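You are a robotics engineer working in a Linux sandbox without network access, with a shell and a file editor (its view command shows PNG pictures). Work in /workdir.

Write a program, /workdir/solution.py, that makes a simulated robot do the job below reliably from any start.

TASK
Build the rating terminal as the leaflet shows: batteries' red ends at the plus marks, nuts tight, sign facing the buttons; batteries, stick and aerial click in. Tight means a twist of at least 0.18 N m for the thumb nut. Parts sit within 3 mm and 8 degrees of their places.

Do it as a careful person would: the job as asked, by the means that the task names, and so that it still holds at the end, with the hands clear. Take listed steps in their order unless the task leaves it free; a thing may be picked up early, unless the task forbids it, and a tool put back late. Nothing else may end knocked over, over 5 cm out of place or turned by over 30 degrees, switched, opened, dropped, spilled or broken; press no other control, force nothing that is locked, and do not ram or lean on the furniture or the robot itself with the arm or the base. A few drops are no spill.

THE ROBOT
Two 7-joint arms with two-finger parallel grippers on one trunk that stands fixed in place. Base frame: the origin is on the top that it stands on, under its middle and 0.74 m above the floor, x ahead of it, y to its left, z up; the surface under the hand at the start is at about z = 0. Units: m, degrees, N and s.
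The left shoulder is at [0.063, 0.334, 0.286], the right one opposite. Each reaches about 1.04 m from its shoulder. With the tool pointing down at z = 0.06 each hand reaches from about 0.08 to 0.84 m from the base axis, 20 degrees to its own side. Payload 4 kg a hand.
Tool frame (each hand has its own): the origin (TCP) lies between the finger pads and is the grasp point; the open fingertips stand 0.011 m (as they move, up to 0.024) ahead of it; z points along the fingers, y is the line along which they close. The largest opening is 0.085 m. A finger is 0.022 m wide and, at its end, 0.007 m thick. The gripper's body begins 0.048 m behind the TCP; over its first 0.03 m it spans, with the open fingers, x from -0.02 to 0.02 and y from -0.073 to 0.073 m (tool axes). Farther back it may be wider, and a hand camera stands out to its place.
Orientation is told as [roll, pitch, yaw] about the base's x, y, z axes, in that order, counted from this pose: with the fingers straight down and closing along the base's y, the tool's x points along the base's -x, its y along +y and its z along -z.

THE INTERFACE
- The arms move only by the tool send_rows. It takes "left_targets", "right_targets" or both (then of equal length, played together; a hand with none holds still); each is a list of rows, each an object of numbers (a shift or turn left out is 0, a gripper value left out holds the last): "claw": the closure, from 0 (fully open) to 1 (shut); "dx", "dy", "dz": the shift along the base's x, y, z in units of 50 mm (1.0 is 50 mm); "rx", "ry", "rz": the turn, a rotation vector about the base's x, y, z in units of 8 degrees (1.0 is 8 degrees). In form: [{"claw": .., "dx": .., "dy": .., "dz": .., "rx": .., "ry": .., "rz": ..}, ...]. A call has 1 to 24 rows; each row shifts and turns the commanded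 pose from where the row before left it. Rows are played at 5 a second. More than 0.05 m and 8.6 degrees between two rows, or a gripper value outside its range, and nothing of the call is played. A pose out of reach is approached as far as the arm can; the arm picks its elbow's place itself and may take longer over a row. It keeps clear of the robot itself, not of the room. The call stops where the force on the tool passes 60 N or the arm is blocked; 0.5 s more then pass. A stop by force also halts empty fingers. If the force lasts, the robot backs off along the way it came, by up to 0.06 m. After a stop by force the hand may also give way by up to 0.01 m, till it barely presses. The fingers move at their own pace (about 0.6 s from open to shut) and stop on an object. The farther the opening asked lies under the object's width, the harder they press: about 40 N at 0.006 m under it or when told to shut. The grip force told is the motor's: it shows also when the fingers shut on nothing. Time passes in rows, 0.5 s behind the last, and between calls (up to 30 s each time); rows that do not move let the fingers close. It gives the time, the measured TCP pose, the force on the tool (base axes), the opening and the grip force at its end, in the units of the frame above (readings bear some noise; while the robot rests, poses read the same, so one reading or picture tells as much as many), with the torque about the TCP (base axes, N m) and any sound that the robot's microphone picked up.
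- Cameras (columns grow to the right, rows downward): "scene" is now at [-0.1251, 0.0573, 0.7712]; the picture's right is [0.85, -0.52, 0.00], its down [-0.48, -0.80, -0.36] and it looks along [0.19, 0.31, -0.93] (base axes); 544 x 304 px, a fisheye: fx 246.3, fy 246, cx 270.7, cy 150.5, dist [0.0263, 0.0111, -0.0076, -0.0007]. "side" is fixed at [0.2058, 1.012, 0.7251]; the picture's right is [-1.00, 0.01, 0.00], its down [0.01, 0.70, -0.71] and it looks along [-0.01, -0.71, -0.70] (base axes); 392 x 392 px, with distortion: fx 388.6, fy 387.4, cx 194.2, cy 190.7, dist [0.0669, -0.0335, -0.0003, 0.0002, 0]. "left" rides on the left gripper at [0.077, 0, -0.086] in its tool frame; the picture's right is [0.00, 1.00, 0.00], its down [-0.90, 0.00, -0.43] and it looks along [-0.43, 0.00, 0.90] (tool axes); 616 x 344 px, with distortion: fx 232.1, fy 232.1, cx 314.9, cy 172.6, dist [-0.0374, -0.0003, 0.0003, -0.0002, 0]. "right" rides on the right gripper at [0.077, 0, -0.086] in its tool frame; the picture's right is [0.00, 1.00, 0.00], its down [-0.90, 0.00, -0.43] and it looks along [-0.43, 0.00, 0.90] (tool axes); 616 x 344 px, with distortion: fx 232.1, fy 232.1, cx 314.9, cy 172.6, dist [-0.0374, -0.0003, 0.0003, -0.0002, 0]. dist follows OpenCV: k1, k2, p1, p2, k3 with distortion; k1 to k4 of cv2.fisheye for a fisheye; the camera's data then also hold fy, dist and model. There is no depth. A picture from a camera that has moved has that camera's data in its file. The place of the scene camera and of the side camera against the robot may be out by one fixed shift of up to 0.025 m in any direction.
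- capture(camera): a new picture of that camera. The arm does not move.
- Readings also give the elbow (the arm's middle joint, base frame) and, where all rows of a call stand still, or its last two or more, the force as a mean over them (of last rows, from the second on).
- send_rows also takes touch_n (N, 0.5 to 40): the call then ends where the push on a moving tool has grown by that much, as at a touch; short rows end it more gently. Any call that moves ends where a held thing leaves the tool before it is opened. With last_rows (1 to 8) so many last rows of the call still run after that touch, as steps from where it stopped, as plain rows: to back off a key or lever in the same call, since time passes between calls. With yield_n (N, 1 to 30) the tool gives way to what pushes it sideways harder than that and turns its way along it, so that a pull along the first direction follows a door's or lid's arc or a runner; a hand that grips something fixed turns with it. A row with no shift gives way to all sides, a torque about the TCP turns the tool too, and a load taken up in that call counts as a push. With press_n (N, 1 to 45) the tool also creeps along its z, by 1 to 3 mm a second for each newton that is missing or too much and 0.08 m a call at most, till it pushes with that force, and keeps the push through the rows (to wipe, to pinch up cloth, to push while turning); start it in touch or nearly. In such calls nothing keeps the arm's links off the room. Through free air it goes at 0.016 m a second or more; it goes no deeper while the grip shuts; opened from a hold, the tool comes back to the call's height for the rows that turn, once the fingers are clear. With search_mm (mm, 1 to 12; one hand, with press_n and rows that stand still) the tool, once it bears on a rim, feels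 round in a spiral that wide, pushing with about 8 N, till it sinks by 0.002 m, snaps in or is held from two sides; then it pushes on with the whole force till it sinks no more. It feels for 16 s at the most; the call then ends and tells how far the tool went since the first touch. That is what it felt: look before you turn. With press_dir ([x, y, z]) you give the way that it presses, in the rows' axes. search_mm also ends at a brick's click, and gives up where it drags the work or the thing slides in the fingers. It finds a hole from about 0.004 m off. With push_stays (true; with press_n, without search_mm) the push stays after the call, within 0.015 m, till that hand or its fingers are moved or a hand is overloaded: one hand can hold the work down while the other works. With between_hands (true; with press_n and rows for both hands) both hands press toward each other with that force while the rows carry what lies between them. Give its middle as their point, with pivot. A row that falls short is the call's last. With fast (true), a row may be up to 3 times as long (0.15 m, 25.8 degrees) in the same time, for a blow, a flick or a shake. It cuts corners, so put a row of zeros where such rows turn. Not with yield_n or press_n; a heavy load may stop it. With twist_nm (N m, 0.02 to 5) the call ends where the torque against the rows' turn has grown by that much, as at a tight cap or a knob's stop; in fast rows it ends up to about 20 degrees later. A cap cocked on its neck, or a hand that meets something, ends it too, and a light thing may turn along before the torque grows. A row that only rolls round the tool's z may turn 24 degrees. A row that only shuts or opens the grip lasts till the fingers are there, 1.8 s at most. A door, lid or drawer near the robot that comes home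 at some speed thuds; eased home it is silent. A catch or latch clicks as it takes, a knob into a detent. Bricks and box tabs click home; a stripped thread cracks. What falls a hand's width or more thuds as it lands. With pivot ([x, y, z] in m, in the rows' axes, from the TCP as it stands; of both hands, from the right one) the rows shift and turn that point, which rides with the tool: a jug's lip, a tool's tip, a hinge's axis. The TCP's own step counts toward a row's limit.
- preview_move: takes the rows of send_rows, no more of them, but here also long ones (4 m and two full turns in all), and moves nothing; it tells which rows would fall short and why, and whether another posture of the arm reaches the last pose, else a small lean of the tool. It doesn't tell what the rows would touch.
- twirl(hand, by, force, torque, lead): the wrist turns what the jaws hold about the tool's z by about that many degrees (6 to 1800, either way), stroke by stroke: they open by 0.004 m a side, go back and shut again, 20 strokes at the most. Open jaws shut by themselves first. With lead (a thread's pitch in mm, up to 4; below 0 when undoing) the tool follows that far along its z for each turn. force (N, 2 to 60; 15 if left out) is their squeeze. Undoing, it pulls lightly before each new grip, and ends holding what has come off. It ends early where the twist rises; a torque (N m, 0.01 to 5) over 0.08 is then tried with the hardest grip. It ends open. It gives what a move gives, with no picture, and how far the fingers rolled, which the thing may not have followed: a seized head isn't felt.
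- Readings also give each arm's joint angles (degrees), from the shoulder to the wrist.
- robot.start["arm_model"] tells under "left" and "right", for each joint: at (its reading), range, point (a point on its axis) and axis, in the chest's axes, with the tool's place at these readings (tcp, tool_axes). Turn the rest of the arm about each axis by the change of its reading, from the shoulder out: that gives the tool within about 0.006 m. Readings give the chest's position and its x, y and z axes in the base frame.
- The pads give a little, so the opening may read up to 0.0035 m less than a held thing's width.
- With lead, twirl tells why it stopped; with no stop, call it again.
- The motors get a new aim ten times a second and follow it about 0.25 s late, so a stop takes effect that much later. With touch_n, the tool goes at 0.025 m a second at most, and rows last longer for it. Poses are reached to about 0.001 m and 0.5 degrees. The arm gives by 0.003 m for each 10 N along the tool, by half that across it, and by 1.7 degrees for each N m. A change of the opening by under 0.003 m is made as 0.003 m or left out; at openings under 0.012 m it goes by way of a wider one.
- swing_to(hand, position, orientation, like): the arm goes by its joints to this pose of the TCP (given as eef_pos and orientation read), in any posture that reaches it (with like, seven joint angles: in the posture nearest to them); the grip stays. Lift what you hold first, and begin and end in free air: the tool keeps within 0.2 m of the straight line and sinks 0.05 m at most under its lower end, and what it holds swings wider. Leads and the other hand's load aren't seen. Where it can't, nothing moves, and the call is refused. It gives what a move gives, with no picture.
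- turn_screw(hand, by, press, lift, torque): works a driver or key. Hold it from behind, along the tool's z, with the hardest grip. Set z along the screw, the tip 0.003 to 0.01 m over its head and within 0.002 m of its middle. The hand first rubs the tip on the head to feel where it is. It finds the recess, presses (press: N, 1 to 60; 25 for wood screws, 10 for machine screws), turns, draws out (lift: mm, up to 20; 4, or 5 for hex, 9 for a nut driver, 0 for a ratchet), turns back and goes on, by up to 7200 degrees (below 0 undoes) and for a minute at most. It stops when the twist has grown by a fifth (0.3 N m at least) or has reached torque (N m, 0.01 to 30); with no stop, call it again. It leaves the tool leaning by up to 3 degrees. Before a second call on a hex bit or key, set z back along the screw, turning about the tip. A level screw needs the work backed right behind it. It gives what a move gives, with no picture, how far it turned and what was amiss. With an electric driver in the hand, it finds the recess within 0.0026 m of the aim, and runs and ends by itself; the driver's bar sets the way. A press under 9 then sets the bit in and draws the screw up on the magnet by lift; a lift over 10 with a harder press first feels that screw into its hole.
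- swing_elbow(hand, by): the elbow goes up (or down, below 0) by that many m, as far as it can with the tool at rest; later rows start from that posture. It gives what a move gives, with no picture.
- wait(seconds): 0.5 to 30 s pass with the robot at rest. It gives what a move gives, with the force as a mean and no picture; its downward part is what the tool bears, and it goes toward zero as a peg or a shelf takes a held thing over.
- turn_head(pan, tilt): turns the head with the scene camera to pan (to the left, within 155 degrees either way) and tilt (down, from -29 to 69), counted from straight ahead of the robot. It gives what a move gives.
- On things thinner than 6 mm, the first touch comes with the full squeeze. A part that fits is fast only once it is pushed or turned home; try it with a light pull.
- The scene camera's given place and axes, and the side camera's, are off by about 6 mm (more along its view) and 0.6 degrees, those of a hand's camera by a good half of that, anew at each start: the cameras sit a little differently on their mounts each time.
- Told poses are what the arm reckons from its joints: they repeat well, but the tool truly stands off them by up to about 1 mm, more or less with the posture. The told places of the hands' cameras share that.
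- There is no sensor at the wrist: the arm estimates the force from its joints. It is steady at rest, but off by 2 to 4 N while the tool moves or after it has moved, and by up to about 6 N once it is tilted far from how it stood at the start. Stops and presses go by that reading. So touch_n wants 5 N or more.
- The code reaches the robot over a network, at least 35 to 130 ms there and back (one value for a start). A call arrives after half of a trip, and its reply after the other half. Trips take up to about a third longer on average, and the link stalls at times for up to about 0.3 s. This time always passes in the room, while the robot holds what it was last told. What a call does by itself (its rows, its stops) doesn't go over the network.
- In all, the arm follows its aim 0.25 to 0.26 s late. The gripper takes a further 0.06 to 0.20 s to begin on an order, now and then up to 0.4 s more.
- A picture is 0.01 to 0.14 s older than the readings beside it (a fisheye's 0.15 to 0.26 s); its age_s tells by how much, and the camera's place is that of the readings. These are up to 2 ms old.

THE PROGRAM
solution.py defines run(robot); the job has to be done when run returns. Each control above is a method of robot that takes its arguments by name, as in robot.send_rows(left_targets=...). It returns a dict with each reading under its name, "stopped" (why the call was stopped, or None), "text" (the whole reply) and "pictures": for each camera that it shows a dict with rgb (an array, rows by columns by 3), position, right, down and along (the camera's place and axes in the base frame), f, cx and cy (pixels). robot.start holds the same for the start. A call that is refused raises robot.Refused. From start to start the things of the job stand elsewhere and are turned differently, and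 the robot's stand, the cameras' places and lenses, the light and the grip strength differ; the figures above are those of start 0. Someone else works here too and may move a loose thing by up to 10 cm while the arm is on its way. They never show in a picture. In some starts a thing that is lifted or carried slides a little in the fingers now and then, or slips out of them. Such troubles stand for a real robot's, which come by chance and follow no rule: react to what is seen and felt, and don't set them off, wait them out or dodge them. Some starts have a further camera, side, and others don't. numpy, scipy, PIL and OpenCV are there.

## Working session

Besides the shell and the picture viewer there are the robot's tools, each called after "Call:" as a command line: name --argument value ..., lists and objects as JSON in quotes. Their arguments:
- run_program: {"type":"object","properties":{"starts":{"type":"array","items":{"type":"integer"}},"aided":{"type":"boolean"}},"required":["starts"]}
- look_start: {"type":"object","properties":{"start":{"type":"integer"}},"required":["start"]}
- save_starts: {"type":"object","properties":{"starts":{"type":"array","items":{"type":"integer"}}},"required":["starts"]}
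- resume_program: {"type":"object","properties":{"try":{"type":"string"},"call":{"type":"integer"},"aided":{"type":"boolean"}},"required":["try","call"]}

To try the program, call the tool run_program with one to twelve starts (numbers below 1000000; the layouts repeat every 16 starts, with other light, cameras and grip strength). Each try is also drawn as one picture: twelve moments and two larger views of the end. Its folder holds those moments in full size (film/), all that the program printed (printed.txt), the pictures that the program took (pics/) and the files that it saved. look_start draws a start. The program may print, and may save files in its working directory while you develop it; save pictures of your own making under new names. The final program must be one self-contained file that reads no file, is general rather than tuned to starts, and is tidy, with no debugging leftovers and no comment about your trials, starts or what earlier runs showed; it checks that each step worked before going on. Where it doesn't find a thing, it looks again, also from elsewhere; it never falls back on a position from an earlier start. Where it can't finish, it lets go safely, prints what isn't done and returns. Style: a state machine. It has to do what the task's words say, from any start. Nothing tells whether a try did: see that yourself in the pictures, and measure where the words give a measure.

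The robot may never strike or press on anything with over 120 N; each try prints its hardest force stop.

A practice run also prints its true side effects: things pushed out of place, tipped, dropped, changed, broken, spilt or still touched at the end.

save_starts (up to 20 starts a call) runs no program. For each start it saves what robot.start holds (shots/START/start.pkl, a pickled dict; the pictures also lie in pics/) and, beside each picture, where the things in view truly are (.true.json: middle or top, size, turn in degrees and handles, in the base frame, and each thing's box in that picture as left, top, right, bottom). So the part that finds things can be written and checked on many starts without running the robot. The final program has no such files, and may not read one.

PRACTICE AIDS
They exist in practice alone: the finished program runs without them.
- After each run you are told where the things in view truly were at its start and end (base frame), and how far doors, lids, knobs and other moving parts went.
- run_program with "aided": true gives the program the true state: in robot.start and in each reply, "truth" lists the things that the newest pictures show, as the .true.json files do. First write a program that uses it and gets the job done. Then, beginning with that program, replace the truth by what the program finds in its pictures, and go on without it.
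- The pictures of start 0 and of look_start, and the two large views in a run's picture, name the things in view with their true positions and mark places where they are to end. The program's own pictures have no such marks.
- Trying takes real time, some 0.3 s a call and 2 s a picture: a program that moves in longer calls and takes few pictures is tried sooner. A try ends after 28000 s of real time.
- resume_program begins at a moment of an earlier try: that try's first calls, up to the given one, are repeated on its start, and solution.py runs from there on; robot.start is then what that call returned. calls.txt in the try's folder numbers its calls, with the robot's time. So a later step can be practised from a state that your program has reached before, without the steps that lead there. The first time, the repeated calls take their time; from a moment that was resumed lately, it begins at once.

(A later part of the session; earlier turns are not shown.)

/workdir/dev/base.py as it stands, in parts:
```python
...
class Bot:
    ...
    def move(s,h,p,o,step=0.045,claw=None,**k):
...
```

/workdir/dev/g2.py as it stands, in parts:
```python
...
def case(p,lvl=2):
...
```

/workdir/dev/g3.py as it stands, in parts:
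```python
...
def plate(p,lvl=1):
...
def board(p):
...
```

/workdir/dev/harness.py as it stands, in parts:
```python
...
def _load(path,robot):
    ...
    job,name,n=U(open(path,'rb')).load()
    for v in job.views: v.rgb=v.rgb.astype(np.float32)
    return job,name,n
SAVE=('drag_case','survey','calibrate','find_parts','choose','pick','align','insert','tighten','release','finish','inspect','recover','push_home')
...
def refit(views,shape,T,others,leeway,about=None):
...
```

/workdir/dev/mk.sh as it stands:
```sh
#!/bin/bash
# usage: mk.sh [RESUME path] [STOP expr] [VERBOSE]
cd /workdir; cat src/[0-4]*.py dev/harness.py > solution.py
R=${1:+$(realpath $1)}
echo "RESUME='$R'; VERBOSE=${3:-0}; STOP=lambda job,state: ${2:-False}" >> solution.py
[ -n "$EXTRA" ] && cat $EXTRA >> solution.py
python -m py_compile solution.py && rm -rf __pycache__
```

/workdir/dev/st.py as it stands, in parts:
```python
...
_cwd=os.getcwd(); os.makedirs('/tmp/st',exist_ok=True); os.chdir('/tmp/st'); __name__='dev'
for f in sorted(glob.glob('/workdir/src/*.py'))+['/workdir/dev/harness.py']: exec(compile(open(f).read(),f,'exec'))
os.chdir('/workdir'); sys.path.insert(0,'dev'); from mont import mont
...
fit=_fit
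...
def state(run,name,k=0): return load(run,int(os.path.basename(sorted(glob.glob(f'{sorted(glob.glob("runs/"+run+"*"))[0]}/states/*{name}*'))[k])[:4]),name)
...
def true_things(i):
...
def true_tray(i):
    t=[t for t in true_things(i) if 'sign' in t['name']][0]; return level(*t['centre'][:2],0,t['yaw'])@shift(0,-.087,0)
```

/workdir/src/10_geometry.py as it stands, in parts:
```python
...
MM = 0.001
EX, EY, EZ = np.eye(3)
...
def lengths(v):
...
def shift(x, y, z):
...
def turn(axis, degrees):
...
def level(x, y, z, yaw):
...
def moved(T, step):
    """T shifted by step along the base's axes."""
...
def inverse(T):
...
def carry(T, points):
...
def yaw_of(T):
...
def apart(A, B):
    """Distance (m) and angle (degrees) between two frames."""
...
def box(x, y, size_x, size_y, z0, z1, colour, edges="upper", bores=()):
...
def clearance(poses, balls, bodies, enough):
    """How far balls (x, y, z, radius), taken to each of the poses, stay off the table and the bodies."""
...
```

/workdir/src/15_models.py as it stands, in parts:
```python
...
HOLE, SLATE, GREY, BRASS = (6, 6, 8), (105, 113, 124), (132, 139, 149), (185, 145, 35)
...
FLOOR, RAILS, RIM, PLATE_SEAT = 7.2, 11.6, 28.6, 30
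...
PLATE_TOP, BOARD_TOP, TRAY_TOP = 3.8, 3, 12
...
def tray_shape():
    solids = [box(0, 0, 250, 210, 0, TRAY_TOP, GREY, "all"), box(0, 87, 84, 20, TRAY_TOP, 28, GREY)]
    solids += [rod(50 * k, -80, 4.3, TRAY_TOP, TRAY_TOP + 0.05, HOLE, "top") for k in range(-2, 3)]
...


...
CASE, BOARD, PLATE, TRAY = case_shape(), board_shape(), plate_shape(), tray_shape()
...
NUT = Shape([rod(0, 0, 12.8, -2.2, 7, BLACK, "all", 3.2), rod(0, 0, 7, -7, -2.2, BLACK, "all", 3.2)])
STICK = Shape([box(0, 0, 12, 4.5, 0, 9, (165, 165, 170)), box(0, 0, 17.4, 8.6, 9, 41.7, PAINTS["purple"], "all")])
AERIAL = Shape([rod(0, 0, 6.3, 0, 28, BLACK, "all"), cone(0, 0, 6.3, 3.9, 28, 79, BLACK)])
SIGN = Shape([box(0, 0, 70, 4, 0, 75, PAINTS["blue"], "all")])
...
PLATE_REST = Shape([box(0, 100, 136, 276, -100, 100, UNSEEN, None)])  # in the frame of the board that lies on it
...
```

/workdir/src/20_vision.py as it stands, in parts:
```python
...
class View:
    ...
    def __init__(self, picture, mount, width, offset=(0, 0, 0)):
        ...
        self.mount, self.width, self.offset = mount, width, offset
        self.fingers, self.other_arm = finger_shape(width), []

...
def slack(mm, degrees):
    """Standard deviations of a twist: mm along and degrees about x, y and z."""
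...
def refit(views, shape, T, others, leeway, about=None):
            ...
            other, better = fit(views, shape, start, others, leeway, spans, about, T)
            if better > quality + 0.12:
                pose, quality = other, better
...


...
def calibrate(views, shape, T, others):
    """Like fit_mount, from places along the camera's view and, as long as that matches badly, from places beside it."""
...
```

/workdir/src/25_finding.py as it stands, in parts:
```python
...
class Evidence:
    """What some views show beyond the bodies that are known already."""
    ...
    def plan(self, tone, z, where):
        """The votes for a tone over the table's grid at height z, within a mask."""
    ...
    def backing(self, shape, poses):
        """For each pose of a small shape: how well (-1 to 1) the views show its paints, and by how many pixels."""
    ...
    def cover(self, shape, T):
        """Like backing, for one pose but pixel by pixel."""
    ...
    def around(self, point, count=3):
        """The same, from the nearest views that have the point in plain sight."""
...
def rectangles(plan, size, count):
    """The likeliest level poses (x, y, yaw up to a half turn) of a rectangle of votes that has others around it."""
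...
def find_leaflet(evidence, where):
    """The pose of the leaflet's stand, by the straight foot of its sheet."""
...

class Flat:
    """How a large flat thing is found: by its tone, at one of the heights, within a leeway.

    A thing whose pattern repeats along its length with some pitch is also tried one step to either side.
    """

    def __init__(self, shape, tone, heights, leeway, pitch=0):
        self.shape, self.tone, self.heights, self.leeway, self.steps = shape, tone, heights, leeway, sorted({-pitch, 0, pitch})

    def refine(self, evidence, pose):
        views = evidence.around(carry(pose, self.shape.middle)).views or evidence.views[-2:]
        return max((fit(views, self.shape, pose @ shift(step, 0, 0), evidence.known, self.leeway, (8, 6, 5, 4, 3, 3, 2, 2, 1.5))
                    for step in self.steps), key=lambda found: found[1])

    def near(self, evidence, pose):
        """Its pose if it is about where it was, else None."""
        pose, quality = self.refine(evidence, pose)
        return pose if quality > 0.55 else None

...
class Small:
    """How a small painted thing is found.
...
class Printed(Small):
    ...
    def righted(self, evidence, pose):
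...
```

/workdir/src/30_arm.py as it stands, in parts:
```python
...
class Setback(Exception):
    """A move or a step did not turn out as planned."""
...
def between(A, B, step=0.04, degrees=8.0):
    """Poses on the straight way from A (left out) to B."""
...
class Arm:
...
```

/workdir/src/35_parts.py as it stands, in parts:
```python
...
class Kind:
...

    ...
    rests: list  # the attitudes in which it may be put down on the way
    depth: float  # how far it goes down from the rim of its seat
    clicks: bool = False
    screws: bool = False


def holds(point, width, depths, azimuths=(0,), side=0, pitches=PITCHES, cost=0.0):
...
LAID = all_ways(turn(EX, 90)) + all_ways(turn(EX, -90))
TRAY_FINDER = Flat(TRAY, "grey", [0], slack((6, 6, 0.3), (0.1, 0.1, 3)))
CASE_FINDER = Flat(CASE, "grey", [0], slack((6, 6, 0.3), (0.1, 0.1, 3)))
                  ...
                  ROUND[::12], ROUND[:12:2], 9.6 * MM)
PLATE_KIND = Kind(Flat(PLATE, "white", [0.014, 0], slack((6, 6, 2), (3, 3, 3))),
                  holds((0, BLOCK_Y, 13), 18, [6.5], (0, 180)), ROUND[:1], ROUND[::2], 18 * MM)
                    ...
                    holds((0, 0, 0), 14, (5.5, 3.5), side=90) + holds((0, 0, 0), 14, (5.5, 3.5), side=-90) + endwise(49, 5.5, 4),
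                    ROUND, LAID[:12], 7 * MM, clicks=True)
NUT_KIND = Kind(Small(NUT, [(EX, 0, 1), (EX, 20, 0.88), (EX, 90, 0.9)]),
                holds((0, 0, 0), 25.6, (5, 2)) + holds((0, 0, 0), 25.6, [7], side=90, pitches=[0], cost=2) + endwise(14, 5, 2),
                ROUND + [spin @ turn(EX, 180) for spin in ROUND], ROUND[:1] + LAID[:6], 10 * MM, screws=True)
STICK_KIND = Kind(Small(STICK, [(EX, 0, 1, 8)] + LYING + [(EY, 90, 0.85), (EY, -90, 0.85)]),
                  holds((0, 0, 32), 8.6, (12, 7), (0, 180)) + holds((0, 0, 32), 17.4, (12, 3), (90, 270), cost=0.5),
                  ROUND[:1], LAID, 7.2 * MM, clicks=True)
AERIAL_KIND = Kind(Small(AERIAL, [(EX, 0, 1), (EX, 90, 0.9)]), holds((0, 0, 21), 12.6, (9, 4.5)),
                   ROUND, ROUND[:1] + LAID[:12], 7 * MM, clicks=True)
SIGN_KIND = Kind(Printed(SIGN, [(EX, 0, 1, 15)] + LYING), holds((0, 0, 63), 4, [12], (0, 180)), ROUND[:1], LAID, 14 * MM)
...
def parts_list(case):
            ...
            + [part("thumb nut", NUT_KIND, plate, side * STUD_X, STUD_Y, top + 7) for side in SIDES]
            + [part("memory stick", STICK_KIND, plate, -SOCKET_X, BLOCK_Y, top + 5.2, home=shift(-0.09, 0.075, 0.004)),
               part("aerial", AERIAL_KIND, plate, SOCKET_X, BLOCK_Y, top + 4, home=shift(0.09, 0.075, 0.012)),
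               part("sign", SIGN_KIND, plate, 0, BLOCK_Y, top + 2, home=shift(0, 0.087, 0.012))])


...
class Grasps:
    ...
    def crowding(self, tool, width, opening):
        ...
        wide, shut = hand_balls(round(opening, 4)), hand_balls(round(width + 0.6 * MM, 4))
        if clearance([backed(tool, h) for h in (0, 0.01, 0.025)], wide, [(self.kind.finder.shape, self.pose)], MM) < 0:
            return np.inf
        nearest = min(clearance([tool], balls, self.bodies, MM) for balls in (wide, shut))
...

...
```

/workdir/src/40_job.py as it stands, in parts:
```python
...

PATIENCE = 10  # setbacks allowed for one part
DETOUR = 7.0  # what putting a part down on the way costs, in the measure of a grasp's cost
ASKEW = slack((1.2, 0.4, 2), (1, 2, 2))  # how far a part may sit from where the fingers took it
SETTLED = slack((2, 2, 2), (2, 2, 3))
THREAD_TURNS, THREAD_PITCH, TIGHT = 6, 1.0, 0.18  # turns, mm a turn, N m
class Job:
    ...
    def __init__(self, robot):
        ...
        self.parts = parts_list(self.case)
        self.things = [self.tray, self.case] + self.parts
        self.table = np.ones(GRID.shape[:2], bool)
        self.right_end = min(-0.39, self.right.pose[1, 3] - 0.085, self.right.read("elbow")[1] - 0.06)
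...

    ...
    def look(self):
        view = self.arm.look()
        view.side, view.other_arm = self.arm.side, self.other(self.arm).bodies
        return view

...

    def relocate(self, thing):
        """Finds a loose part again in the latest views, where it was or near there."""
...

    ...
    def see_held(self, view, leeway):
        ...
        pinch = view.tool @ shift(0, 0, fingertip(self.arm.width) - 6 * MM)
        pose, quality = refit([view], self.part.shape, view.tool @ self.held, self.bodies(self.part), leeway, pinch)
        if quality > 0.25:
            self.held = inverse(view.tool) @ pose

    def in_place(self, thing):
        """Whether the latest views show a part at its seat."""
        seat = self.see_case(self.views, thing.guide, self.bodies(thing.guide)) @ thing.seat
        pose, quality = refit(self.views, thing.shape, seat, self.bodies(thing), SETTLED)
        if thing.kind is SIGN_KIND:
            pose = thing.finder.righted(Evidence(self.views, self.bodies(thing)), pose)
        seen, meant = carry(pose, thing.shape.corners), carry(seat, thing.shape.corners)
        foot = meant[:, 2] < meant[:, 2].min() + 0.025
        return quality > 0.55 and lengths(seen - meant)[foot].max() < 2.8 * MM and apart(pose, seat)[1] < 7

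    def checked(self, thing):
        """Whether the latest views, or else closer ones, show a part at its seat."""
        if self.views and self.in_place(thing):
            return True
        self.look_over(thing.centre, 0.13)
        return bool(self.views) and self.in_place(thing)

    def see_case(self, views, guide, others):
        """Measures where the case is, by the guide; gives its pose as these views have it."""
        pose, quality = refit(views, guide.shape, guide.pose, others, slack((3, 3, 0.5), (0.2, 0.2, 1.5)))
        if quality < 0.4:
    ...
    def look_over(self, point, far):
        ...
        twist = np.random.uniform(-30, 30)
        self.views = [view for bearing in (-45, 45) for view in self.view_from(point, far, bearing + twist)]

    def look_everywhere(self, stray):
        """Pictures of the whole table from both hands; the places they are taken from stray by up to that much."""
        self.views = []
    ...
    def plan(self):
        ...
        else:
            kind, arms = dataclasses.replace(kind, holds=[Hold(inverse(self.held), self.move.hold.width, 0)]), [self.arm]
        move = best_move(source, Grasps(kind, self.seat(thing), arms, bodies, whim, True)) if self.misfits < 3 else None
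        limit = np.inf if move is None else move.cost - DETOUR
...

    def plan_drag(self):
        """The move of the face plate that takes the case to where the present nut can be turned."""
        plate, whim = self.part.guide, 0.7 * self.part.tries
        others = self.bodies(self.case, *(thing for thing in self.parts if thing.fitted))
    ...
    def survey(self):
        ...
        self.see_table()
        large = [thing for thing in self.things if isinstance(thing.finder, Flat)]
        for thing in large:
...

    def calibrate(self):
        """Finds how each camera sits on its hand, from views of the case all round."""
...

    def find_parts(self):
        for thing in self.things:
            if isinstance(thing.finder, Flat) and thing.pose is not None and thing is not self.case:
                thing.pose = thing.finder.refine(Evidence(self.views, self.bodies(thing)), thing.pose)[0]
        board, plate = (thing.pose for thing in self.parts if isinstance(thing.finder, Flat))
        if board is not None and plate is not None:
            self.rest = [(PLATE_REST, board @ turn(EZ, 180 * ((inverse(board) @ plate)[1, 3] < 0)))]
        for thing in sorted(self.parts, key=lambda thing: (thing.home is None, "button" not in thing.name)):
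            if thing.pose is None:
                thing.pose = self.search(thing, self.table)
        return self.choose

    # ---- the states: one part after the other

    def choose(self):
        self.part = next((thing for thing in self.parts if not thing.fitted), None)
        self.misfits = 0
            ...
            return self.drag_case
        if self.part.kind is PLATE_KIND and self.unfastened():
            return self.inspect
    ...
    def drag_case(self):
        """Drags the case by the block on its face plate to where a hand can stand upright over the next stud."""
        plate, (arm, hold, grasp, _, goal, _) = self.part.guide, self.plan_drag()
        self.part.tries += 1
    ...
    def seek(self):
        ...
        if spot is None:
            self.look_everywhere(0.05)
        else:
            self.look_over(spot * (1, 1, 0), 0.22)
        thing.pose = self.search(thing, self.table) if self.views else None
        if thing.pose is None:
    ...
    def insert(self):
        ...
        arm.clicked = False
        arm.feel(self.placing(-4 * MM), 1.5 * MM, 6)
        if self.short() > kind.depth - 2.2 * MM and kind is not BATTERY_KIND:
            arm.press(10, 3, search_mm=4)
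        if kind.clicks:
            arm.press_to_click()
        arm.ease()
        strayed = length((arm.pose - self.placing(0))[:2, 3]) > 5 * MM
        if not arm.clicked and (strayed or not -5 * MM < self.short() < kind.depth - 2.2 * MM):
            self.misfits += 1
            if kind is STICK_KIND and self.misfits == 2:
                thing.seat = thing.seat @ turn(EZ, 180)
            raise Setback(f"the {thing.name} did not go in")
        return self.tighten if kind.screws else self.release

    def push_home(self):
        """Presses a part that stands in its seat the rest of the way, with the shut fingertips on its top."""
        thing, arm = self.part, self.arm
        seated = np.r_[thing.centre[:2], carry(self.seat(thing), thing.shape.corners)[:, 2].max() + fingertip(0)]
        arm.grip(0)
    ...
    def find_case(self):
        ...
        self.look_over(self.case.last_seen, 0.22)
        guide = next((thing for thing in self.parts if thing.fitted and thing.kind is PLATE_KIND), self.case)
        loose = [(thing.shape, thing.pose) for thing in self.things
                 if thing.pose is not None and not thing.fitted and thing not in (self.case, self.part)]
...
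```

```bash
cd /workdir; cat > dev/tb.py <<'EOF'
import sys; A=sys.argv[:]
exec(open('/workdir/dev/st.py').read())
for g in A[1:]:
  for d in sorted(glob.glob('runs/'+g)):
    run=os.path.basename(d)
    try: job=state(run,'find_parts'); j0=state(run,'calibrate')
    except Exception as e: print(run,'old'); continue
    i=int(run.split('start')[1]); TT=true_tray(i); C=job.case.pose
    for t in job.things:
        if t is not job.case: t.pose=None
    T=TRAY_FINDER.refine(Evidence(job.views,job.bodies()),level(*TT[:2,3],0,yaw_of(TT)))[0]
    homes=[(carry(inverse(T),t['centre'])*1e3).round(0).tolist() for n in ('stick','aerial','sign') for t in true_things(i) if n in t['name']]
    ev=Evidence(j0.views,j0.furniture[:2]); out=[]
    for spot in rectangles(ev.plan('grey',.01,j0.table),(CASE.hi-CASE.lo)[:2],3):
        for flip in (0,180):
            P=spot@level(0,0,0,flip); P1,q=CASE_FINDER.refine(ev,P)
            P2,q2=fit(ev.around(carry(P,CASE.middle),1).views,CASE,P,ev.known,slack((6,6,4),(.5,.5,3)),(8,6,5,4,3,3,2,2,1.5))
            out.append(f'{"*" if apart(P1,C)[0]<.012 and apart(P1,C)[1]<5 else ""}{q:.2f}/{q2:.2f}')
    print(run,' '.join(out),homes,flush=True)
EOF
export OMP_NUM_THREADS=1 OPENBLAS_NUM_THREADS=1; python dev/tb.py '030_start*' > /tmp/b1.txt & python dev/tb.py '029_start*' > /tmp/b2.txt; wait; cat /tmp/b1.txt /tmp/b2.txt
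```

```text
030_start1 0.38/0.42 *0.60/0.78 0.41/0.39 0.54/0.60 0.20/0.29 0.40/0.55 [[-89.0, 77.0, 25.0], [91.0, 76.0, 52.0], [1.0, 86.0, 50.0]]
030_start2 0.26/0.31 0.29/0.33 *0.62/0.75 0.28/0.31 0.25/0.26 0.22/0.22 [[-91.0, 75.0, 25.0], [89.0, 74.0, 52.0], [-2.0, 85.0, 50.0]]
030_start3 0.44/0.48 *0.71/0.79 0.39/0.46 0.50/0.49 0.38/0.38 0.46/0.49 [[-91.0, 74.0, 25.0], [89.0, 74.0, 52.0], [-1.0, 84.0, 50.0]]
030_start4 0.47/0.39 *0.80/0.78 0.35/0.28 0.53/0.47 0.32/0.26 0.45/0.43 [[-90.0, 74.0, 25.0], [90.0, 74.0, 52.0], [0.0, 84.0, 50.0]]
030_start5 *0.50/0.74 0.28/0.36 0.35/0.40 0.25/0.28 0.22/0.20 0.25/0.19 [[-88.0, 75.0, 25.0], [92.0, 75.0, 52.0], [2.0, 85.0, 50.0]]
030_start6 *0.44/0.49 0.35/0.39 0.39/0.68 0.33/0.27 0.34/0.57 0.29/0.37 [[-90.0, 73.0, 25.0], [90.0, 73.0, 52.0], [0.0, 83.0, 50.0]]
030_start7 *0.48/0.76 0.31/0.33 0.27/0.31 0.29/0.24 0.21/0.24 0.22/0.24 [[-90.0, 75.0, 25.0], [90.0, 75.0, 52.0], [0.0, 84.0, 50.0]]
030_start8 0.38/0.55 *0.56/0.85 0.30/0.17 0.38/0.52 0.28/0.41 0.44/0.57 [[-90.0, 75.0, 25.0], [91.0, 74.0, 52.0], [0.0, 84.0, 50.0]]
029_start1 0.44/0.41 *0.56/0.85 0.34/0.37 0.46/0.55 0.37/0.37 0.33/0.50 [[-93.0, 75.0, 25.0], [87.0, 77.0, 52.0], [-4.0, 85.0, 50.0]]
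029_start12 *0.71/0.71 0.30/0.35 0.21/0.29 0.23/0.32 0.26/0.25 0.22/0.27 [[-90.0, 75.0, 25.0], [90.0, 74.0, 52.0], [0.0, 85.0, 50.0]]
029_start15 0.39/0.38 *0.72/0.82 0.33/0.27 0.44/0.42 0.28/0.43 0.42/0.51 [[-91.0, 75.0, 25.0], [89.0, 75.0, 52.0], [-2.0, 85.0, 50.0]]
029_start3 0.45/0.50 *0.72/0.78 0.37/0.48 0.51/0.50 0.38/0.39 0.47/0.46 [[-88.0, 74.0, 25.0], [92.0, 75.0, 52.0], [2.0, 85.0, 50.0]]
```

```bash
cd /workdir; cat > /tmp/e.py <<'EOF'
import sys; sys.path.insert(0,'dev'); from ed import *
# models
sub('15','box(0, 87, 84, 20, TRAY_TOP, 28, GREY)','box(0, 85, 84, 20, TRAY_TOP, 28, GREY)')
sub('dev/st.py','@shift(0,-.087,0)','@shift(0,-.085,0)')
# refit
sub('20','if better > quality + 0.12:','if better > max(quality + 0.12, 0.5):')
# Flat with fittings
cut('25','class Flat:','    def near(self, evidence, pose):\n        """Its pose if it is about where it was, else None."""\n        pose, quality = self.refine','''class Flat:
    """How a large flat thing is found: by its tone, at one of the heights, within a leeway.

    A thing whose pattern repeats along its length with some pitch is also tried one step to either side.
    Small things that usually stand on it, given as contents with their poses, speak for a pose that has them in view.
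    """

    def __init__(self, shape, tone, heights, leeway, pitch=0, contents=()):
        self.shape, self.tone, self.heights, self.leeway, self.contents = shape, tone, heights, leeway, contents
        self.steps = sorted({-pitch, 0, pitch})

    def refine(self, evidence, pose):
        views = evidence.around(carry(pose, self.shape.middle)).views or evidence.views[-2:]
        pose, quality = max((fit(views, self.shape, pose @ shift(step, 0, 0), evidence.known, self.leeway, (8, 6, 5, 4, 3, 3, 2, 2, 1.5))
                             for step in self.steps), key=lambda found: found[1])
        return pose, quality + sum(0.1 * max(evidence.backing(shape, [pose] @ home)[0][0], 0) for shape, home in self.contents)

''')
sub('35','''TRAY_FINDER = Flat(TRAY, "grey", [0], slack((6, 6, 0.3), (0.1, 0.1, 3)))''','''STICK_HOME, AERIAL_HOME, SIGN_HOME = shift(-0.09, 0.075, 0.004), shift(0.09, 0.075, 0.012), shift(0, 0.085, 0.012)
TRAY_FINDER = Flat(TRAY, "grey", [0], slack((6, 6, 0.3), (0.1, 0.1, 3)),
                   contents=[(STICK, STICK_HOME), (AERIAL, AERIAL_HOME), (SIGN, SIGN_HOME)])''')
sub('35','home=shift(-0.09, 0.075, 0.004)','home=STICK_HOME'); sub('35','home=shift(0.09, 0.075, 0.012)','home=AERIAL_HOME'); sub('35','home=shift(0, 0.087, 0.012)','home=SIGN_HOME')
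sub('35','Flat(PLATE, "white", [0.014, 0],','Flat(PLATE, "white", [0.014, PLATE_SEAT * MM, 0],')
sub('35','''    depth: float  # how far it goes down from the rim of its seat
''','''    depth: float  # how far it goes down from the rim of its seat
    entered: float = 3.5 * MM  # it has found its way in when it stands less than this above its seat
''')
sub('35','ROUND, LAID[:12], 7 * MM, clicks=True)\nNUT','ROUND, LAID[:12], 7 * MM, 4.8 * MM, clicks=True)\nNUT')
cut('35','NUT_KIND = Kind','STICK_KIND','''NUT_KIND = Kind(Small(NUT, [(EX, 0, 1), (EX, 20, 0.88), (EX, 90, 0.9), (EX, 180, 0.85)]),
                holds((0, 0, 0), 25.6, (5, 2)) + holds((0, 0, 2.4), 25.6, [7], side=90, pitches=[0], cost=2) + endwise(14, 5, 2)
                + holds((0, 0, 2.4), 25.6, [2.5], side=180, cost=1),
                ROUND, ROUND[:1] + LAID[:12], 10 * MM, 8.1 * MM, screws=True)
''')
sub('35','ROUND[:1], LAID, 7.2 * MM, clicks=True)','ROUND[:1], LAID, 7.2 * MM, 5.2 * MM, clicks=True)')
sub('35','ROUND, ROUND[:1] + LAID[:12], 7 * MM, clicks=True)','ROUND, ROUND[:1] + LAID[:12], 7 * MM, 4.5 * MM, clicks=True)')
sub('35','''    screws: bool = False
''','''    screws: bool = False
    in_hand: bool = False  # its only hold is the one that it was measured to be in
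''')
sub('35','''        if clearance([backed(tool, h) for h in (0, 0.01, 0.025)], wide, [(self.kind.finder.shape, self.pose)], MM) < 0:
''','''        itself = [(self.kind.finder.shape, self.pose)]
        if not self.kind.in_hand and clearance([backed(tool, h) for h in (0, 0.01, 0.025)], wide, itself, MM) < 0:
''')
sub('40','''            kind, arms = dataclasses.replace(kind, holds=[Hold(inverse(self.held), self.move.hold.width, 0)]), [self.arm]
''','''            hold = Hold(inverse(self.held), self.move.hold.width, 0)
            kind, arms = dataclasses.replace(kind, holds=[hold], in_hand=True), [self.arm]
''')
# job
sub('40','PATIENCE = 10','PATIENCE = 14')
sub('40','''SETTLED = slack''','''TURNED = slack((3, 0.6, 3), (4, 12, 4))  # and how far, if it has turned in them
SETTLED = slack''')
cut('40','        pose, quality = refit([view], self.part.shape, view.tool @ self.held','    def checked(self','''        pose, quality = refit([view], self.part.shape, view.tool @ self.held, self.bodies(self.part), leeway, pinch)
        if quality < 0.65:
            turned, better = refit([view], self.part.shape, view.tool @ self.held, self.bodies(self.part), TURNED, pinch)
            if better > max(quality + 0.15, 0.7):
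                pose, quality = turned, better
        if quality > 0.45:
            self.held = inverse(view.tool) @ pose

    def in_place(self, thing):
        """Whether the latest views show a part at its seat. The face plate hides the case, so it is given more leeway."""
        seat, leeway, others = self.seat(thing), 6 * MM, self.bodies(thing)
        if thing.kind is not PLATE_KIND:
            seat, leeway = self.see_case(self.views, thing.guide, self.bodies(thing.guide)) @ thing.seat, 2.8 * MM
        pose, quality = refit(self.views, thing.shape, seat, others, SETTLED)
        if isinstance(thing.finder, Small):
            quality += 0.1 + 0.25 * max(Evidence([view], others).cover(thing.shape, pose)[0] for view in self.views)
        if thing.kind is SIGN_KIND:
            pose = thing.finder.righted(Evidence(self.views, others), pose)
        meant = carry(seat, thing.shape.corners)
        misses = (carry(pose, thing.shape.corners) - meant)[meant[:, 2] < meant[:, 2].min() + 0.025]
        near = lengths(misses[:, :2]).max() < leeway and np.abs(misses[:, 2]).max() < 2.8 * MM and apart(pose, seat)[1] < 7
        return near and quality > 0.58

''')
sub('40','''        self.views = [view for bearing in (-45, 45) for view in self.view_from(point, far, bearing + twist)]
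''','''        self.views = [view for bearing in (-45, 45) for view in self.view_from(point, far, bearing + twist)]
        for view in self.views:
            view.in_the_way = view.in_the_way + ([] if self.held is None else [(self.part.shape, view.tool @ self.held)])
''')
sub('40','view.side, view.other_arm =','view.side, view.in_the_way ='); sub('20','other_arm','in_the_way')
cut('40','        large = [thing for thing in self.things if isinstance(thing.finder, Flat)]','    def calibrate(self)','''        self.find_large(self.tray, self.case, self.board, self.plate)
        if self.leaflet is None:
            self.leaflet = find_leaflet(Evidence(self.views, self.bodies()), self.table)
        if self.case.pose is None:
            raise Setback("the case was not found")
        return self.calibrate

''')
sub('40','''        self.things = [self.tray, self.case] + self.parts
''','''        self.board, self.plate = (thing for thing in self.parts if isinstance(thing.finder, Flat))
        self.things = [self.tray, self.case] + self.parts
''')
sub('40','''    def relocate(self, thing):''','''    def find_large(self, *things):
        """Looks for the things afresh, one after the other."""
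        for thing in things:
            thing.pose = None
        for thing in things:
            thing.pose = self.search(thing, self.table)

    def relocate(self, thing):''')
cut('40','    def find_parts(self):','    # ---- the states: one part','''    def find_parts(self):
        """Finds everything else in the survey's views, now that the cameras' places are known."""
        self.find_large(self.tray, self.board, self.plate)
        for thing in (self.tray, self.board, self.plate):
            if thing.pose is None and self.case.tries < 3:
                raise Setback(f"the {thing.name} was not found")
        if self.board.pose is not None and self.plate.pose is not None:
            self.rest = [(PLATE_REST, self.board.pose @ turn(EZ, 180 * ((inverse(self.board.pose) @ self.plate.pose)[1, 3] < 0)))]
        for thing in sorted(self.parts, key=lambda thing: (thing.home is None, "button" not in thing.name)):
            if thing.pose is None:
                thing.pose = self.search(thing, self.table)
            if thing.pose is None and thing.home is not None and self.tray.pose is not None:
                thing.last_seen = carry(self.tray.pose @ thing.home, thing.shape.middle)
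        return self.choose

''')
sub('40','''            self.look_everywhere(0.05)
        else:''','''            self.look_everywhere(0.05)
            tray = self.search(self.tray, self.table) if self.views else None
            self.tray.pose = self.tray.pose if tray is None else tray
        else:''')
cut('40','        arm.feel(self.placing(-4 * MM), 1.5 * MM, 6)','        return self.tighten if kind.screws','''        arm.feel(self.placing(-4 * MM), 1.5 * MM, 6)
        if self.short() > kind.entered - 1.5 * MM:
            arm.press(7, 3)
        rim = self.short()
        if rim > kind.entered and kind is not BATTERY_KIND:
            arm.press(10, 3, search_mm=3.5)
        if kind.clicks:
            arm.press_to_click()
        arm.ease()
        highest = np.clip(rim - 3 * MM, kind.entered, kind.entered + 3 * MM)
        if not arm.clicked and not (2.5 if kind.screws else -5) * MM < self.short() < highest:
            self.misfits += 1
            if kind is STICK_KIND and self.misfits == 2:
                thing.seat = thing.seat @ turn(EZ, 180)
            if kind.screws:
                arm.play(between(arm.aim, moved(arm.aim @ turn(EZ, -45), 0.3 * MM * EZ)))  # in case it has caught the thread
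            raise Setback(f"the {thing.name} did not go in")
''')
sub('40','''        plate, whim = self.part.guide, 0.7''','''        plate, whim = self.plate, 0.7''')
sub('40','''        plate, (arm, hold, grasp, _, goal, _) = self.part.guide, self.plan_drag()''','''        plate, (arm, hold, grasp, _, goal, _) = self.plate, self.plan_drag()''')
cut('40','        guide = next((thing for thing in self.parts if thing.fitted and thing.kind is PLATE_KIND)','        loose = [','''        guide = self.plate if self.plate.fitted else self.case
''')
sub('40','thing.kind is not PLATE_KIND:\n            seat','thing is not self.plate:\n            seat'); sub('40','if self.part.kind is PLATE_KIND and','if self.part is self.plate and')
sub('dev/harness.py','''    for v in job.views: v.rgb=v.rgb.astype(np.float32)
    return job,name,n''','''    for v in job.views: v.rgb=v.rgb.astype(np.float32); v.__dict__.setdefault('in_the_way',v.__dict__.get('other_arm'))
    job.board,job.plate=job.parts[3],job.parts[9]
    return job,name,n''')
EOF
python /tmp/e.py && dev/mk.sh && cat dev/mm.sh && time dev/mm.sh 13 2
```

```text
#!/bin/bash
# mm.sh N... : mock runs, two at a time
export OMP_NUM_THREADS=1 OPENBLAS_NUM_THREADS=1
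cd /workdir; printf "%s\n" "$@" | xargs -P2 -I{} bash -c 'mkdir -p /tmp/mock{}; sed "s#/tmp/mock#/tmp/mock{}#g" dev/mock.py > /tmp/mock{}/m.py; timeout 500 python /tmp/mock{}/m.py {} "$EV" > /tmp/mock{}/out.txt 2>&1'
for i in "$@"; do echo "== $i: $(tail -n 4 /tmp/mock$i/out.txt)"; grep -E "SETB|drag |STAGE|noway" /tmp/mock$i/log.txt | cut -c1-150 | awk "!s[substr(\$0,1,24)]++" | head -4; done
== 13: The terminal is built.
fitted 15 time 361.59999999998917
     move left STAGE [132.    4.   12.8] cost 2.4 tilt 0,0 open 38,38 [  0.34  19.17 -12.37]
     move left STAGE [420. 328.   7.] cost 12.3 tilt 45,45 open 38,38 [   0.48   63.95 -159.88]
== 2: The terminal is built.
fitted 15 time 335.99999999999034
     drag right [  0.02 -11.03] 13.0 room -0.007 0.027
real	2m16.111s
user	4m17.440s
sys	0m1.101s
```

Call:
run_program --starts '[9,10,11,29,14,17,18,38]' --aided true

```text
start 9: the program ran to its end; ended at 981 s after 592 calls; force stops 0; side effects: none; picture: runs/031_start9/film.png
truly, at the start (base frame, m): terminal case middle [0.293, 0.235, 0.022], turned 85.0 degrees; switch board middle [0.345, 0.547, 0.02], turned -78.0 degrees; face plate middle [0.164, 0.565, 0.025], turned -169.0 degrees; one-star button middle [0.132, -0.146, 0.016], turned -33.0 degrees; two-star button middle [0.134, 0.033, 0.016], turned 163.0 degrees; three-star button middle [0.386, -0.267, 0.015], turned 64.0 degrees; four-star button middle [0.169, -0.025, 0.02], turned -91.0 degrees; five-star button middle [0.168, -0.075, 0.02], turned -91.0 degrees; counter sign middle [0.333, -0.077, 0.05], turned -91.0 degrees; battery middle [0.198, -0.243, 0.007], turned -153.0 degrees; battery middle [0.257, -0.187, 0.019], turned 174.0 degrees; battery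 middle [0.169, 0.142, 0.007], turned -20.0 degrees; thumb nut middle [0.277, -0.032, 0.019], turned -91.0 degrees; thumb nut middle [0.276, -0.122, 0.019], turned -91.0 degrees; memory stick middle [0.325, 0.013, 0.025], turned -91.0 degrees; aerial middle [0.322, -0.167, 0.052], turned -91.0 degrees
truly, at the end (base frame, m): terminal case middle [0.293, 0.235, 0.022], turned 86.0 degrees; switch board middle [0.326, 0.232, 0.018], turned -94.0 degrees; face plate middle [0.164, 0.565, 0.025], turned -169.0 degrees; one-star button middle [0.32, 0.148, 0.032], turned 118.0 degrees; two-star button middle [0.419, -0.035, 0.016], turned 1.0 degrees; three-star button middle [0.386, -0.267, 0.015], turned 64.0 degrees; four-star button middle [0.171, -0.025, 0.02], turned -91.0 degrees; five-star button middle [0.17, -0.075, 0.02], turned -91.0 degrees; counter sign middle [0.335, -0.078, 0.05], turned -91.0 degrees; battery middle [0.257, 0.237, 0.019], turned 84.0 degrees; battery middle [0.262, 0.304, 0.019], turned 85.0 degrees; battery middle [0.252, 0.171, 0.019], turned 84.0 degrees; thumb nut middle [0.279, -0.032, 0.019], turned -91.0 degrees; thumb nut middle [0.277, -0.122, 0.019], turned -91.0 degrees; memory stick middle [0.327, 0.012, 0.025], turned -91.0 degrees; aerial middle [0.323, -0.168, 0.052], turned -91.0 degrees
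Not done: orange button, yellow button, teal button, green button, face plate, thumb nut, thumb nut, memory stick, aerial, sign (the orange button did not go in).
fitted 5 time 981.4

start 10: the program ran to its end; ended at 435 s after 279 calls; force stops 0; side effects: none; picture: runs/031_start10/film.png
truly, at the start (base frame, m): terminal case middle [0.227, 0.257, 0.022], turned 92.0 degrees; switch board middle [0.391, 0.559, 0.02], turned -91.0 degrees; face plate middle [0.201, 0.577, 0.024], turned -4.0 degrees; one-star button middle [0.084, -0.132, 0.015], turned -138.0 degrees; two-star button middle [0.153, 0.065, 0.02], turned -87.0 degrees; three-star button middle [0.096, -0.22, 0.015], turned -17.0 degrees; four-star button middle [0.155, 0.015, 0.02], turned -87.0 degrees; five-star button middle [0.158, -0.035, 0.02], turned -87.0 degrees; counter sign middle [0.323, -0.026, 0.05], turned -87.0 degrees; battery middle [0.274, -0.252, 0.007], turned -175.0 degrees; battery middle [0.07, -0.045, 0.007], turned 81.0 degrees; battery middle [0.271, -0.143, 0.019], turned 45.0 degrees; thumb nut middle [0.261, 0.05, 0.019], turned 58.0 degrees; thumb nut middle [0.259, -0.045, 0.019], turned 63.0 degrees; memory stick middle [0.308, 0.063, 0.025], turned -87.0 degrees; aerial middle [0.318, -0.117, 0.052], turned -87.0 degrees
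truly, at the end (base frame, m): terminal case middle [0.227, 0.257, 0.022], turned 92.0 degrees; switch board middle [0.391, 0.559, 0.02], turned -91.0 degrees; face plate middle [0.2, 0.575, 0.024], turned -5.0 degrees; one-star button middle [0.084, -0.132, 0.015], turned -138.0 degrees; two-star button middle [0.153, 0.065, 0.02], turned -87.0 degrees; three-star button middle [0.096, -0.22, 0.015], turned -17.0 degrees; four-star button middle [0.155, 0.015, 0.02], turned -87.0 degrees; five-star button middle [0.158, -0.035, 0.02], turned -87.0 degrees; counter sign middle [0.323, -0.026, 0.05], turned -87.0 degrees; battery middle [0.192, 0.189, 0.019], turned 90.0 degrees; battery middle [0.243, 0.668, 0.007], turned -120.0 degrees; battery middle [0.191, 0.256, 0.019], turned 91.0 degrees; thumb nut middle [0.261, 0.05, 0.019], turned 58.0 degrees; thumb nut middle [0.259, -0.045, 0.019], turned 63.0 degrees; memory stick middle [0.308, 0.063, 0.025], turned -87.0 degrees; aerial middle [0.318, -0.117, 0.052], turned -87.0 degrees
Not done: battery, switch board, red button, orange button, yellow button, teal button, green button, face plate, thumb nut, thumb nut, memory stick, aerial, sign (no grasp takes the battery further).
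fitted 2 time 435.2

start 11: the program ran to its end; ended at 1150 s after 642 calls; force stops 0; side effects: none; picture: runs/031_start11/film.png
truly, at the start (base frame, m): terminal case middle [0.269, 0.263, 0.022], turned -96.0 degrees; switch board middle [0.313, 0.621, 0.02], turned -77.0 degrees; face plate middle [0.117, 0.61, 0.024], turned -44.0 degrees; one-star button middle [0.215, -0.075, 0.02], turned -90.0 degrees; two-star button middle [0.09, 0.135, 0.015], turned -52.0 degrees; three-star button middle [0.146, -0.118, 0.015], turned 88.0 degrees; four-star button middle [0.215, 0.025, 0.02], turned -90.0 degrees; five-star button middle [0.074, 0.045, 0.015], turned 83.0 degrees; counter sign middle [0.38, -0.025, 0.05], turned -90.0 degrees; battery middle [0.42, -0.142, 0.013], turned 153.0 degrees; battery middle [0.437, -0.091, 0.007], turned -45.0 degrees; battery middle [0.308, -0.18, 0.007], turned 76.0 degrees; thumb nut middle [0.323, 0.02, 0.019], turned -90.0 degrees; thumb nut middle [0.301, -0.103, 0.019], turned 51.0 degrees; memory stick middle [0.37, 0.065, 0.025], turned -90.0 degrees; aerial middle [0.37, -0.115, 0.052], turned -90.0 degrees
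truly, at the end (base frame, m): terminal case middle [0.268, 0.261, 0.022], turned -97.0 degrees; switch board middle [0.234, 0.264, 0.018], turned -97.0 degrees; face plate middle [0.268, 0.261, 0.04], turned -97.0 degrees; one-star button middle [0.243, 0.348, 0.032], turned -22.0 degrees; two-star button middle [0.239, 0.307, 0.032], turned -73.0 degrees; three-star button middle [0.234, 0.265, 0.032], turned 160.0 degrees; four-star button middle [0.229, 0.223, 0.032], turned -79.0 degrees; five-star button middle [0.224, 0.181, 0.032], turned 92.0 degrees; counter sign middle [0.316, 0.255, 0.073], turned -97.0 degrees; battery middle [0.304, 0.257, 0.019], turned -98.0 degrees; battery middle [0.296, 0.19, 0.02], turned -98.0 degrees; battery middle [0.311, 0.323, 0.019], turned -96.0 degrees; thumb nut middle [0.29, 0.144, 0.041], turned -129.0 degrees; thumb nut middle [0.317, 0.369, 0.041], turned 32.0 degrees; memory stick middle [0.322, 0.322, 0.06], turned -97.0 degrees; aerial middle [0.306, 0.189, 0.078], turned -53.0 degrees
The terminal is built.
fitted 15 time 1149.8

start 29: the program ran to its end; ended at 1346 s after 752 calls; force stops 0; side effects: none; picture: runs/031_start29/film.png
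truly, at the start (base frame, m): terminal case middle [0.281, 0.27, 0.022], turned -84.0 degrees; switch board middle [0.321, 0.583, 0.02], turned -98.0 degrees; face plate middle [0.195, 0.601, 0.024], turned -98.0 degrees; one-star button middle [0.233, -0.101, 0.02], turned -90.0 degrees; two-star button middle [0.064, 0.191, 0.015], turned -126.0 degrees; three-star button middle [0.122, -0.09, 0.015], turned -127.0 degrees; four-star button middle [0.234, -0.001, 0.02], turned -90.0 degrees; five-star button middle [0.043, 0.097, 0.015], turned -51.0 degrees; counter sign middle [0.398, -0.052, 0.05], turned -90.0 degrees; battery middle [0.471, 0.058, 0.007], turned 94.0 degrees; battery middle [0.158, -0.191, 0.007], turned -127.0 degrees; battery middle [0.152, 0.077, 0.007], turned -126.0 degrees; thumb nut middle [0.348, 0.086, 0.012], turned 179.0 degrees; thumb nut middle [0.341, -0.097, 0.019], turned -90.0 degrees; memory stick middle [0.389, 0.038, 0.025], turned -90.0 degrees; aerial middle [0.388, -0.142, 0.052], turned -90.0 degrees
truly, at the end (base frame, m): terminal case middle [0.281, 0.272, 0.022], turned -84.0 degrees; switch board middle [0.247, 0.269, 0.018], turned -84.0 degrees; face plate middle [0.281, 0.272, 0.04], turned -83.0 degrees; one-star button middle [0.238, 0.352, 0.032], turned -27.0 degrees; two-star button middle [0.243, 0.31, 0.032], turned -89.0 degrees; three-star button middle [0.248, 0.269, 0.032], turned -91.0 degrees; four-star button middle [0.252, 0.227, 0.032], turned -82.0 degrees; five-star button middle [0.257, 0.185, 0.032], turned -75.0 degrees; counter sign middle [0.327, 0.278, 0.074], turned -83.0 degrees; battery middle [0.324, 0.209, 0.019], turned -82.0 degrees; battery middle [0.309, 0.343, 0.02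], turned -82.0 degrees; battery middle [0.317, 0.276, 0.019], turned -82.0 degrees; thumb nut middle [0.329, 0.164, 0.041], turned 93.0 degrees; thumb nut middle [0.304, 0.388, 0.041], turned -49.0 degrees; memory stick middle [0.319, 0.345, 0.06], turned -84.0 degrees; aerial middle [0.335, 0.211, 0.078], turned -55.0 degrees
The terminal is built.
fitted 15 time 1345.7

start 14: the program ran to its end; ended at 1323 s after 670 calls; force stops 0; side effects: none; picture: runs/031_start14/film.png
truly, at the start (base frame, m): terminal case middle [0.252, 0.167, 0.022], turned -91.0 degrees; switch board middle [0.362, 0.482, 0.02], turned -85.0 degrees; face plate middle [0.235, 0.471, 0.024], turned -85.0 degrees; one-star button middle [0.21, -0.26, 0.016], turned 8.0 degrees; two-star button middle [0.039, 0.121, 0.015], turned 122.0 degrees; three-star button middle [0.178, -0.323, 0.015], turned -170.0 degrees; four-star button middle [0.215, -0.075, 0.02], turned -90.0 degrees; five-star button middle [0.07, -0.128, 0.015], turned 123.0 degrees; counter sign middle [0.38, -0.125, 0.05], turned -90.0 degrees; battery middle [0.455, -0.133, 0.007], turned -131.0 degrees; battery middle [0.467, -0.08, 0.007], turned 67.0 degrees; battery middle [0.128, -0.093, 0.007], turned 104.0 degrees; thumb nut middle [0.317, -0.065, 0.019], turned 11.0 degrees; thumb nut middle [0.291, -0.214, 0.019], turned 92.0 degrees; memory stick middle [0.37, -0.035, 0.025], turned -90.0 degrees; aerial middle [0.37, -0.215, 0.052], turned -90.0 degrees
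truly, at the end (base frame, m): terminal case middle [0.252, 0.166, 0.022], turned -91.0 degrees; switch board middle [0.218, 0.167, 0.018], turned -91.0 degrees; face plate middle [0.252, 0.166, 0.04], turned -91.0 degrees; one-star button middle [0.219, 0.251, 0.032], turned -86.0 degrees; two-star button middle [0.219, 0.209, 0.032], turned 107.0 degrees; three-star button middle [0.218, 0.167, 0.032], turned 130.0 degrees; four-star button middle [0.217, 0.125, 0.032], turned -75.0 degrees; five-star button middle [0.217, 0.083, 0.032], turned 153.0 degrees; counter sign middle [0.38, -0.124, 0.05], turned -90.0 degrees; battery middle [0.288, 0.166, 0.019], turned -90.0 degrees; battery middle [0.287, 0.099, 0.019], turned -92.0 degrees; battery middle [0.289, 0.233, 0.019], turned -89.0 degrees; thumb nut middle [0.289, 0.279, 0.041], turned 32.0 degrees; thumb nut middle [0.286, 0.053, 0.041], turned 32.0 degrees; memory stick middle [0.298, 0.232, 0.061], turned -89.0 degrees; aerial middle [0.455, -0.105, 0.04], turned -60.0 degrees
Not done: aerial, sign (no grasp takes the aerial further).
fitted 13 time 1322.7

start 17: the program ran to its end; ended at 1315 s after 727 calls; force stops 0; side effects: none; picture: runs/031_start17/film.png
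truly, at the start (base frame, m): terminal case middle [0.245, 0.266, 0.022], turned -88.0 degrees; switch board middle [0.308, 0.558, 0.02], turned -116.0 degrees; face plate middle [0.203, 0.642, 0.024], turned -112.0 degrees; one-star button middle [0.083, -0.002, 0.015], turned 107.0 degrees; two-star button middle [0.226, 0.083, 0.02], turned -93.0 degrees; three-star button middle [0.101, -0.161, 0.015], turned -85.0 degrees; four-star button middle [0.224, 0.033, 0.02], turned -93.0 degrees; five-star button middle [0.222, -0.017, 0.02], turned -93.0 degrees; counter sign middle [0.386, -0.024, 0.05], turned -93.0 degrees; battery middle [0.122, 0.116, 0.007], turned -52.0 degrees; battery middle [0.455, -0.046, 0.007], turned 30.0 degrees; battery middle [0.345, 0.069, 0.019], turned -97.0 degrees; thumb nut middle [0.296, 0.056, 0.019], turned -142.0 degrees; thumb nut middle [0.232, -0.11, 0.019], turned -101.0 degrees; memory stick middle [0.381, 0.066, 0.025], turned -93.0 degrees; aerial middle [0.372, -0.114, 0.052], turned -93.0 degrees
truly, at the end (base frame, m): terminal case middle [0.255, 0.266, 0.022], turned -96.0 degrees; switch board middle [0.221, 0.27, 0.018], turned 84.0 degrees; face plate middle [0.255, 0.265, 0.04], turned -97.0 degrees; one-star button middle [0.23, 0.353, 0.032], turned 56.0 degrees; two-star button middle [0.225, 0.311, 0.032], turned -99.0 degrees; three-star button middle [0.221, 0.27, 0.032], turned 134.0 degrees; four-star button middle [0.217, 0.228, 0.032], turned -85.0 degrees; five-star button middle [0.212, 0.186, 0.032], turned -84.0 degrees; counter sign middle [0.388, -0.026, 0.05], turned -93.0 degrees; battery middle [0.29, 0.262, 0.019], turned -98.0 degrees; battery middle [0.283, 0.195, 0.019], turned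 -96.0 degrees; battery middle [0.298, 0.328, 0.019], turned -97.0 degrees; thumb nut middle [0.303, 0.374, 0.041], turned -58.0 degrees; thumb nut middle [0.278, 0.149, 0.041], turned -112.0 degrees; memory stick middle [0.308, 0.326, 0.06], turned 86.0 degrees; aerial middle [0.403, 0.129, 0.006], turned 123.0 degrees
Not done: aerial, sign (no grasp takes the aerial further).
fitted 13 time 1314.5

start 18: the program ran to its end; ended at 1178 s after 610 calls; force stops 0; side effects: none; picture: runs/031_start18/film.png
truly, at the start (base frame, m): terminal case middle [0.253, 0.193, 0.022], turned 11.0 degrees; switch board middle [0.356, 0.427, 0.02], turned -75.0 degrees; face plate middle [0.227, 0.464, 0.023], turned 107.0 degrees; one-star button middle [0.169, -0.078, 0.015], turned 69.0 degrees; two-star button middle [0.236, -0.061, 0.02], turned -90.0 degrees; three-star button middle [0.196, -0.251, 0.015], turned 166.0 degrees; four-star button middle [0.236, -0.111, 0.02], turned -90.0 degrees; five-star button middle [0.236, -0.161, 0.02], turned -90.0 degrees; counter sign middle [0.401, -0.16, 0.05], turned -90.0 degrees; battery middle [0.128, -0.029, 0.007], turned 24.0 degrees; battery middle [0.117, -0.225, 0.007], turned 34.0 degrees; battery middle [0.353, -0.317, 0.007], turned -18.0 degrees; thumb nut middle [0.344, -0.116, 0.019], turned -90.0 degrees; thumb nut middle [0.305, -0.231, 0.019], turned 25.0 degrees; memory stick middle [0.391, -0.071, 0.025], turned -90.0 degrees; aerial middle [0.391, -0.251, 0.052], turned -90.0 degrees
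truly, at the end (base frame, m): terminal case middle [0.251, 0.182, 0.022], turned 21.0 degrees; switch board middle [0.262, 0.151, 0.018], turned -159.0 degrees; face plate middle [0.25, 0.182, 0.04], turned 21.0 degrees; one-star button middle [0.184, 0.121, 0.032], turned 90.0 degrees; two-star button middle [0.223, 0.136, 0.032], turned -100.0 degrees; three-star button middle [0.262, 0.151, 0.032], turned -176.0 degrees; four-star button middle [0.301, 0.165, 0.032], turned -25.0 degrees; five-star button middle [0.341, 0.18, 0.032], turned -22.0 degrees; counter sign middle [0.235, 0.224, 0.073], turned 21.0 degrees; battery middle [0.175, 0.193, 0.019], turned 21.0 degrees; battery middle [0.238, 0.216, 0.019], turned 21.0 degrees; battery middle [0.301, 0.24, 0.019], turned 21.0 degrees; thumb nut middle [0.344, 0.256, 0.041], turned -51.0 degrees; thumb nut middle [0.132, 0.176, 0.041], turned -71.0 degrees; memory stick middle [0.171, 0.201, 0.06], turned 22.0 degrees; aerial middle [0.296, 0.249, 0.078], turned -38.0 degrees
The terminal is built.
fitted 15 time 1178.4

start 38: the program ran to its end; ended at 1416 s after 747 calls; force stops 0; side effects: none; picture: runs/031_start38/film.png
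truly, at the start (base frame, m): terminal case middle [0.302, 0.067, 0.022], turned 100.0 degrees; switch board middle [0.449, 0.42, 0.02], turned -79.0 degrees; face plate middle [0.267, 0.409, 0.024], turned 180.0 degrees; one-star button middle [0.215, -0.275, 0.02], turned -90.0 degrees; two-star button middle [0.137, 0.013, 0.015], turned -168.0 degrees; three-star button middle [0.046, -0.171, 0.015], turned 70.0 degrees; four-star button middle [0.176, -0.174, 0.015], turned -146.0 degrees; five-star button middle [0.107, -0.162, 0.015], turned -179.0 degrees; counter sign middle [0.38, -0.225, 0.05], turned -90.0 degrees; battery middle [0.3, -0.217, 0.019], turned 179.0 degrees; battery middle [0.316, -0.394, 0.007], turned 1.0 degrees; battery middle [0.444, -0.234, 0.007], turned -124.0 degrees; thumb nut middle [0.271, -0.12, 0.019], turned -106.0 degrees; thumb nut middle [0.315, -0.279, 0.019], turned 135.0 degrees; memory stick middle [0.37, -0.135, 0.025], turned -90.0 degrees; aerial middle [0.37, -0.315, 0.052], turned -90.0 degrees
truly, at the end (base frame, m): terminal case middle [0.299, 0.068, 0.022], turned 99.0 degrees; switch board middle [0.333, 0.073, 0.018], turned -81.0 degrees; face plate middle [0.299, 0.068, 0.04], turned 99.0 degrees; one-star button middle [0.345, -0.01, 0.032], turned -66.0 degrees; two-star button middle [0.339, 0.032, 0.032], turned -176.0 degrees; three-star button middle [0.333, 0.073, 0.032], turned 124.0 degrees; four-star button middle [0.326, 0.114, 0.032], turned 131.0 degrees; five-star button middle [0.32, 0.156, 0.032], turned -125.0 degrees; counter sign middle [0.252, 0.061, 0.073], turned 99.0 degrees; battery middle [0.273, -0.004, 0.019], turned 98.0 degrees; battery middle [0.254, 0.129, 0.019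], turned 98.0 degrees; battery middle [0.263, 0.062, 0.019], turned 97.0 degrees; thumb nut middle [0.247, 0.174, 0.041], turned -134.0 degrees; thumb nut middle [0.28, -0.049, 0.041], turned 111.0 degrees; memory stick middle [0.264, -0.004, 0.06], turned -80.0 degrees; aerial middle [0.244, 0.128, 0.078], turned -20.0 degrees
The terminal is built.
fitted 15 time 1415.5
```

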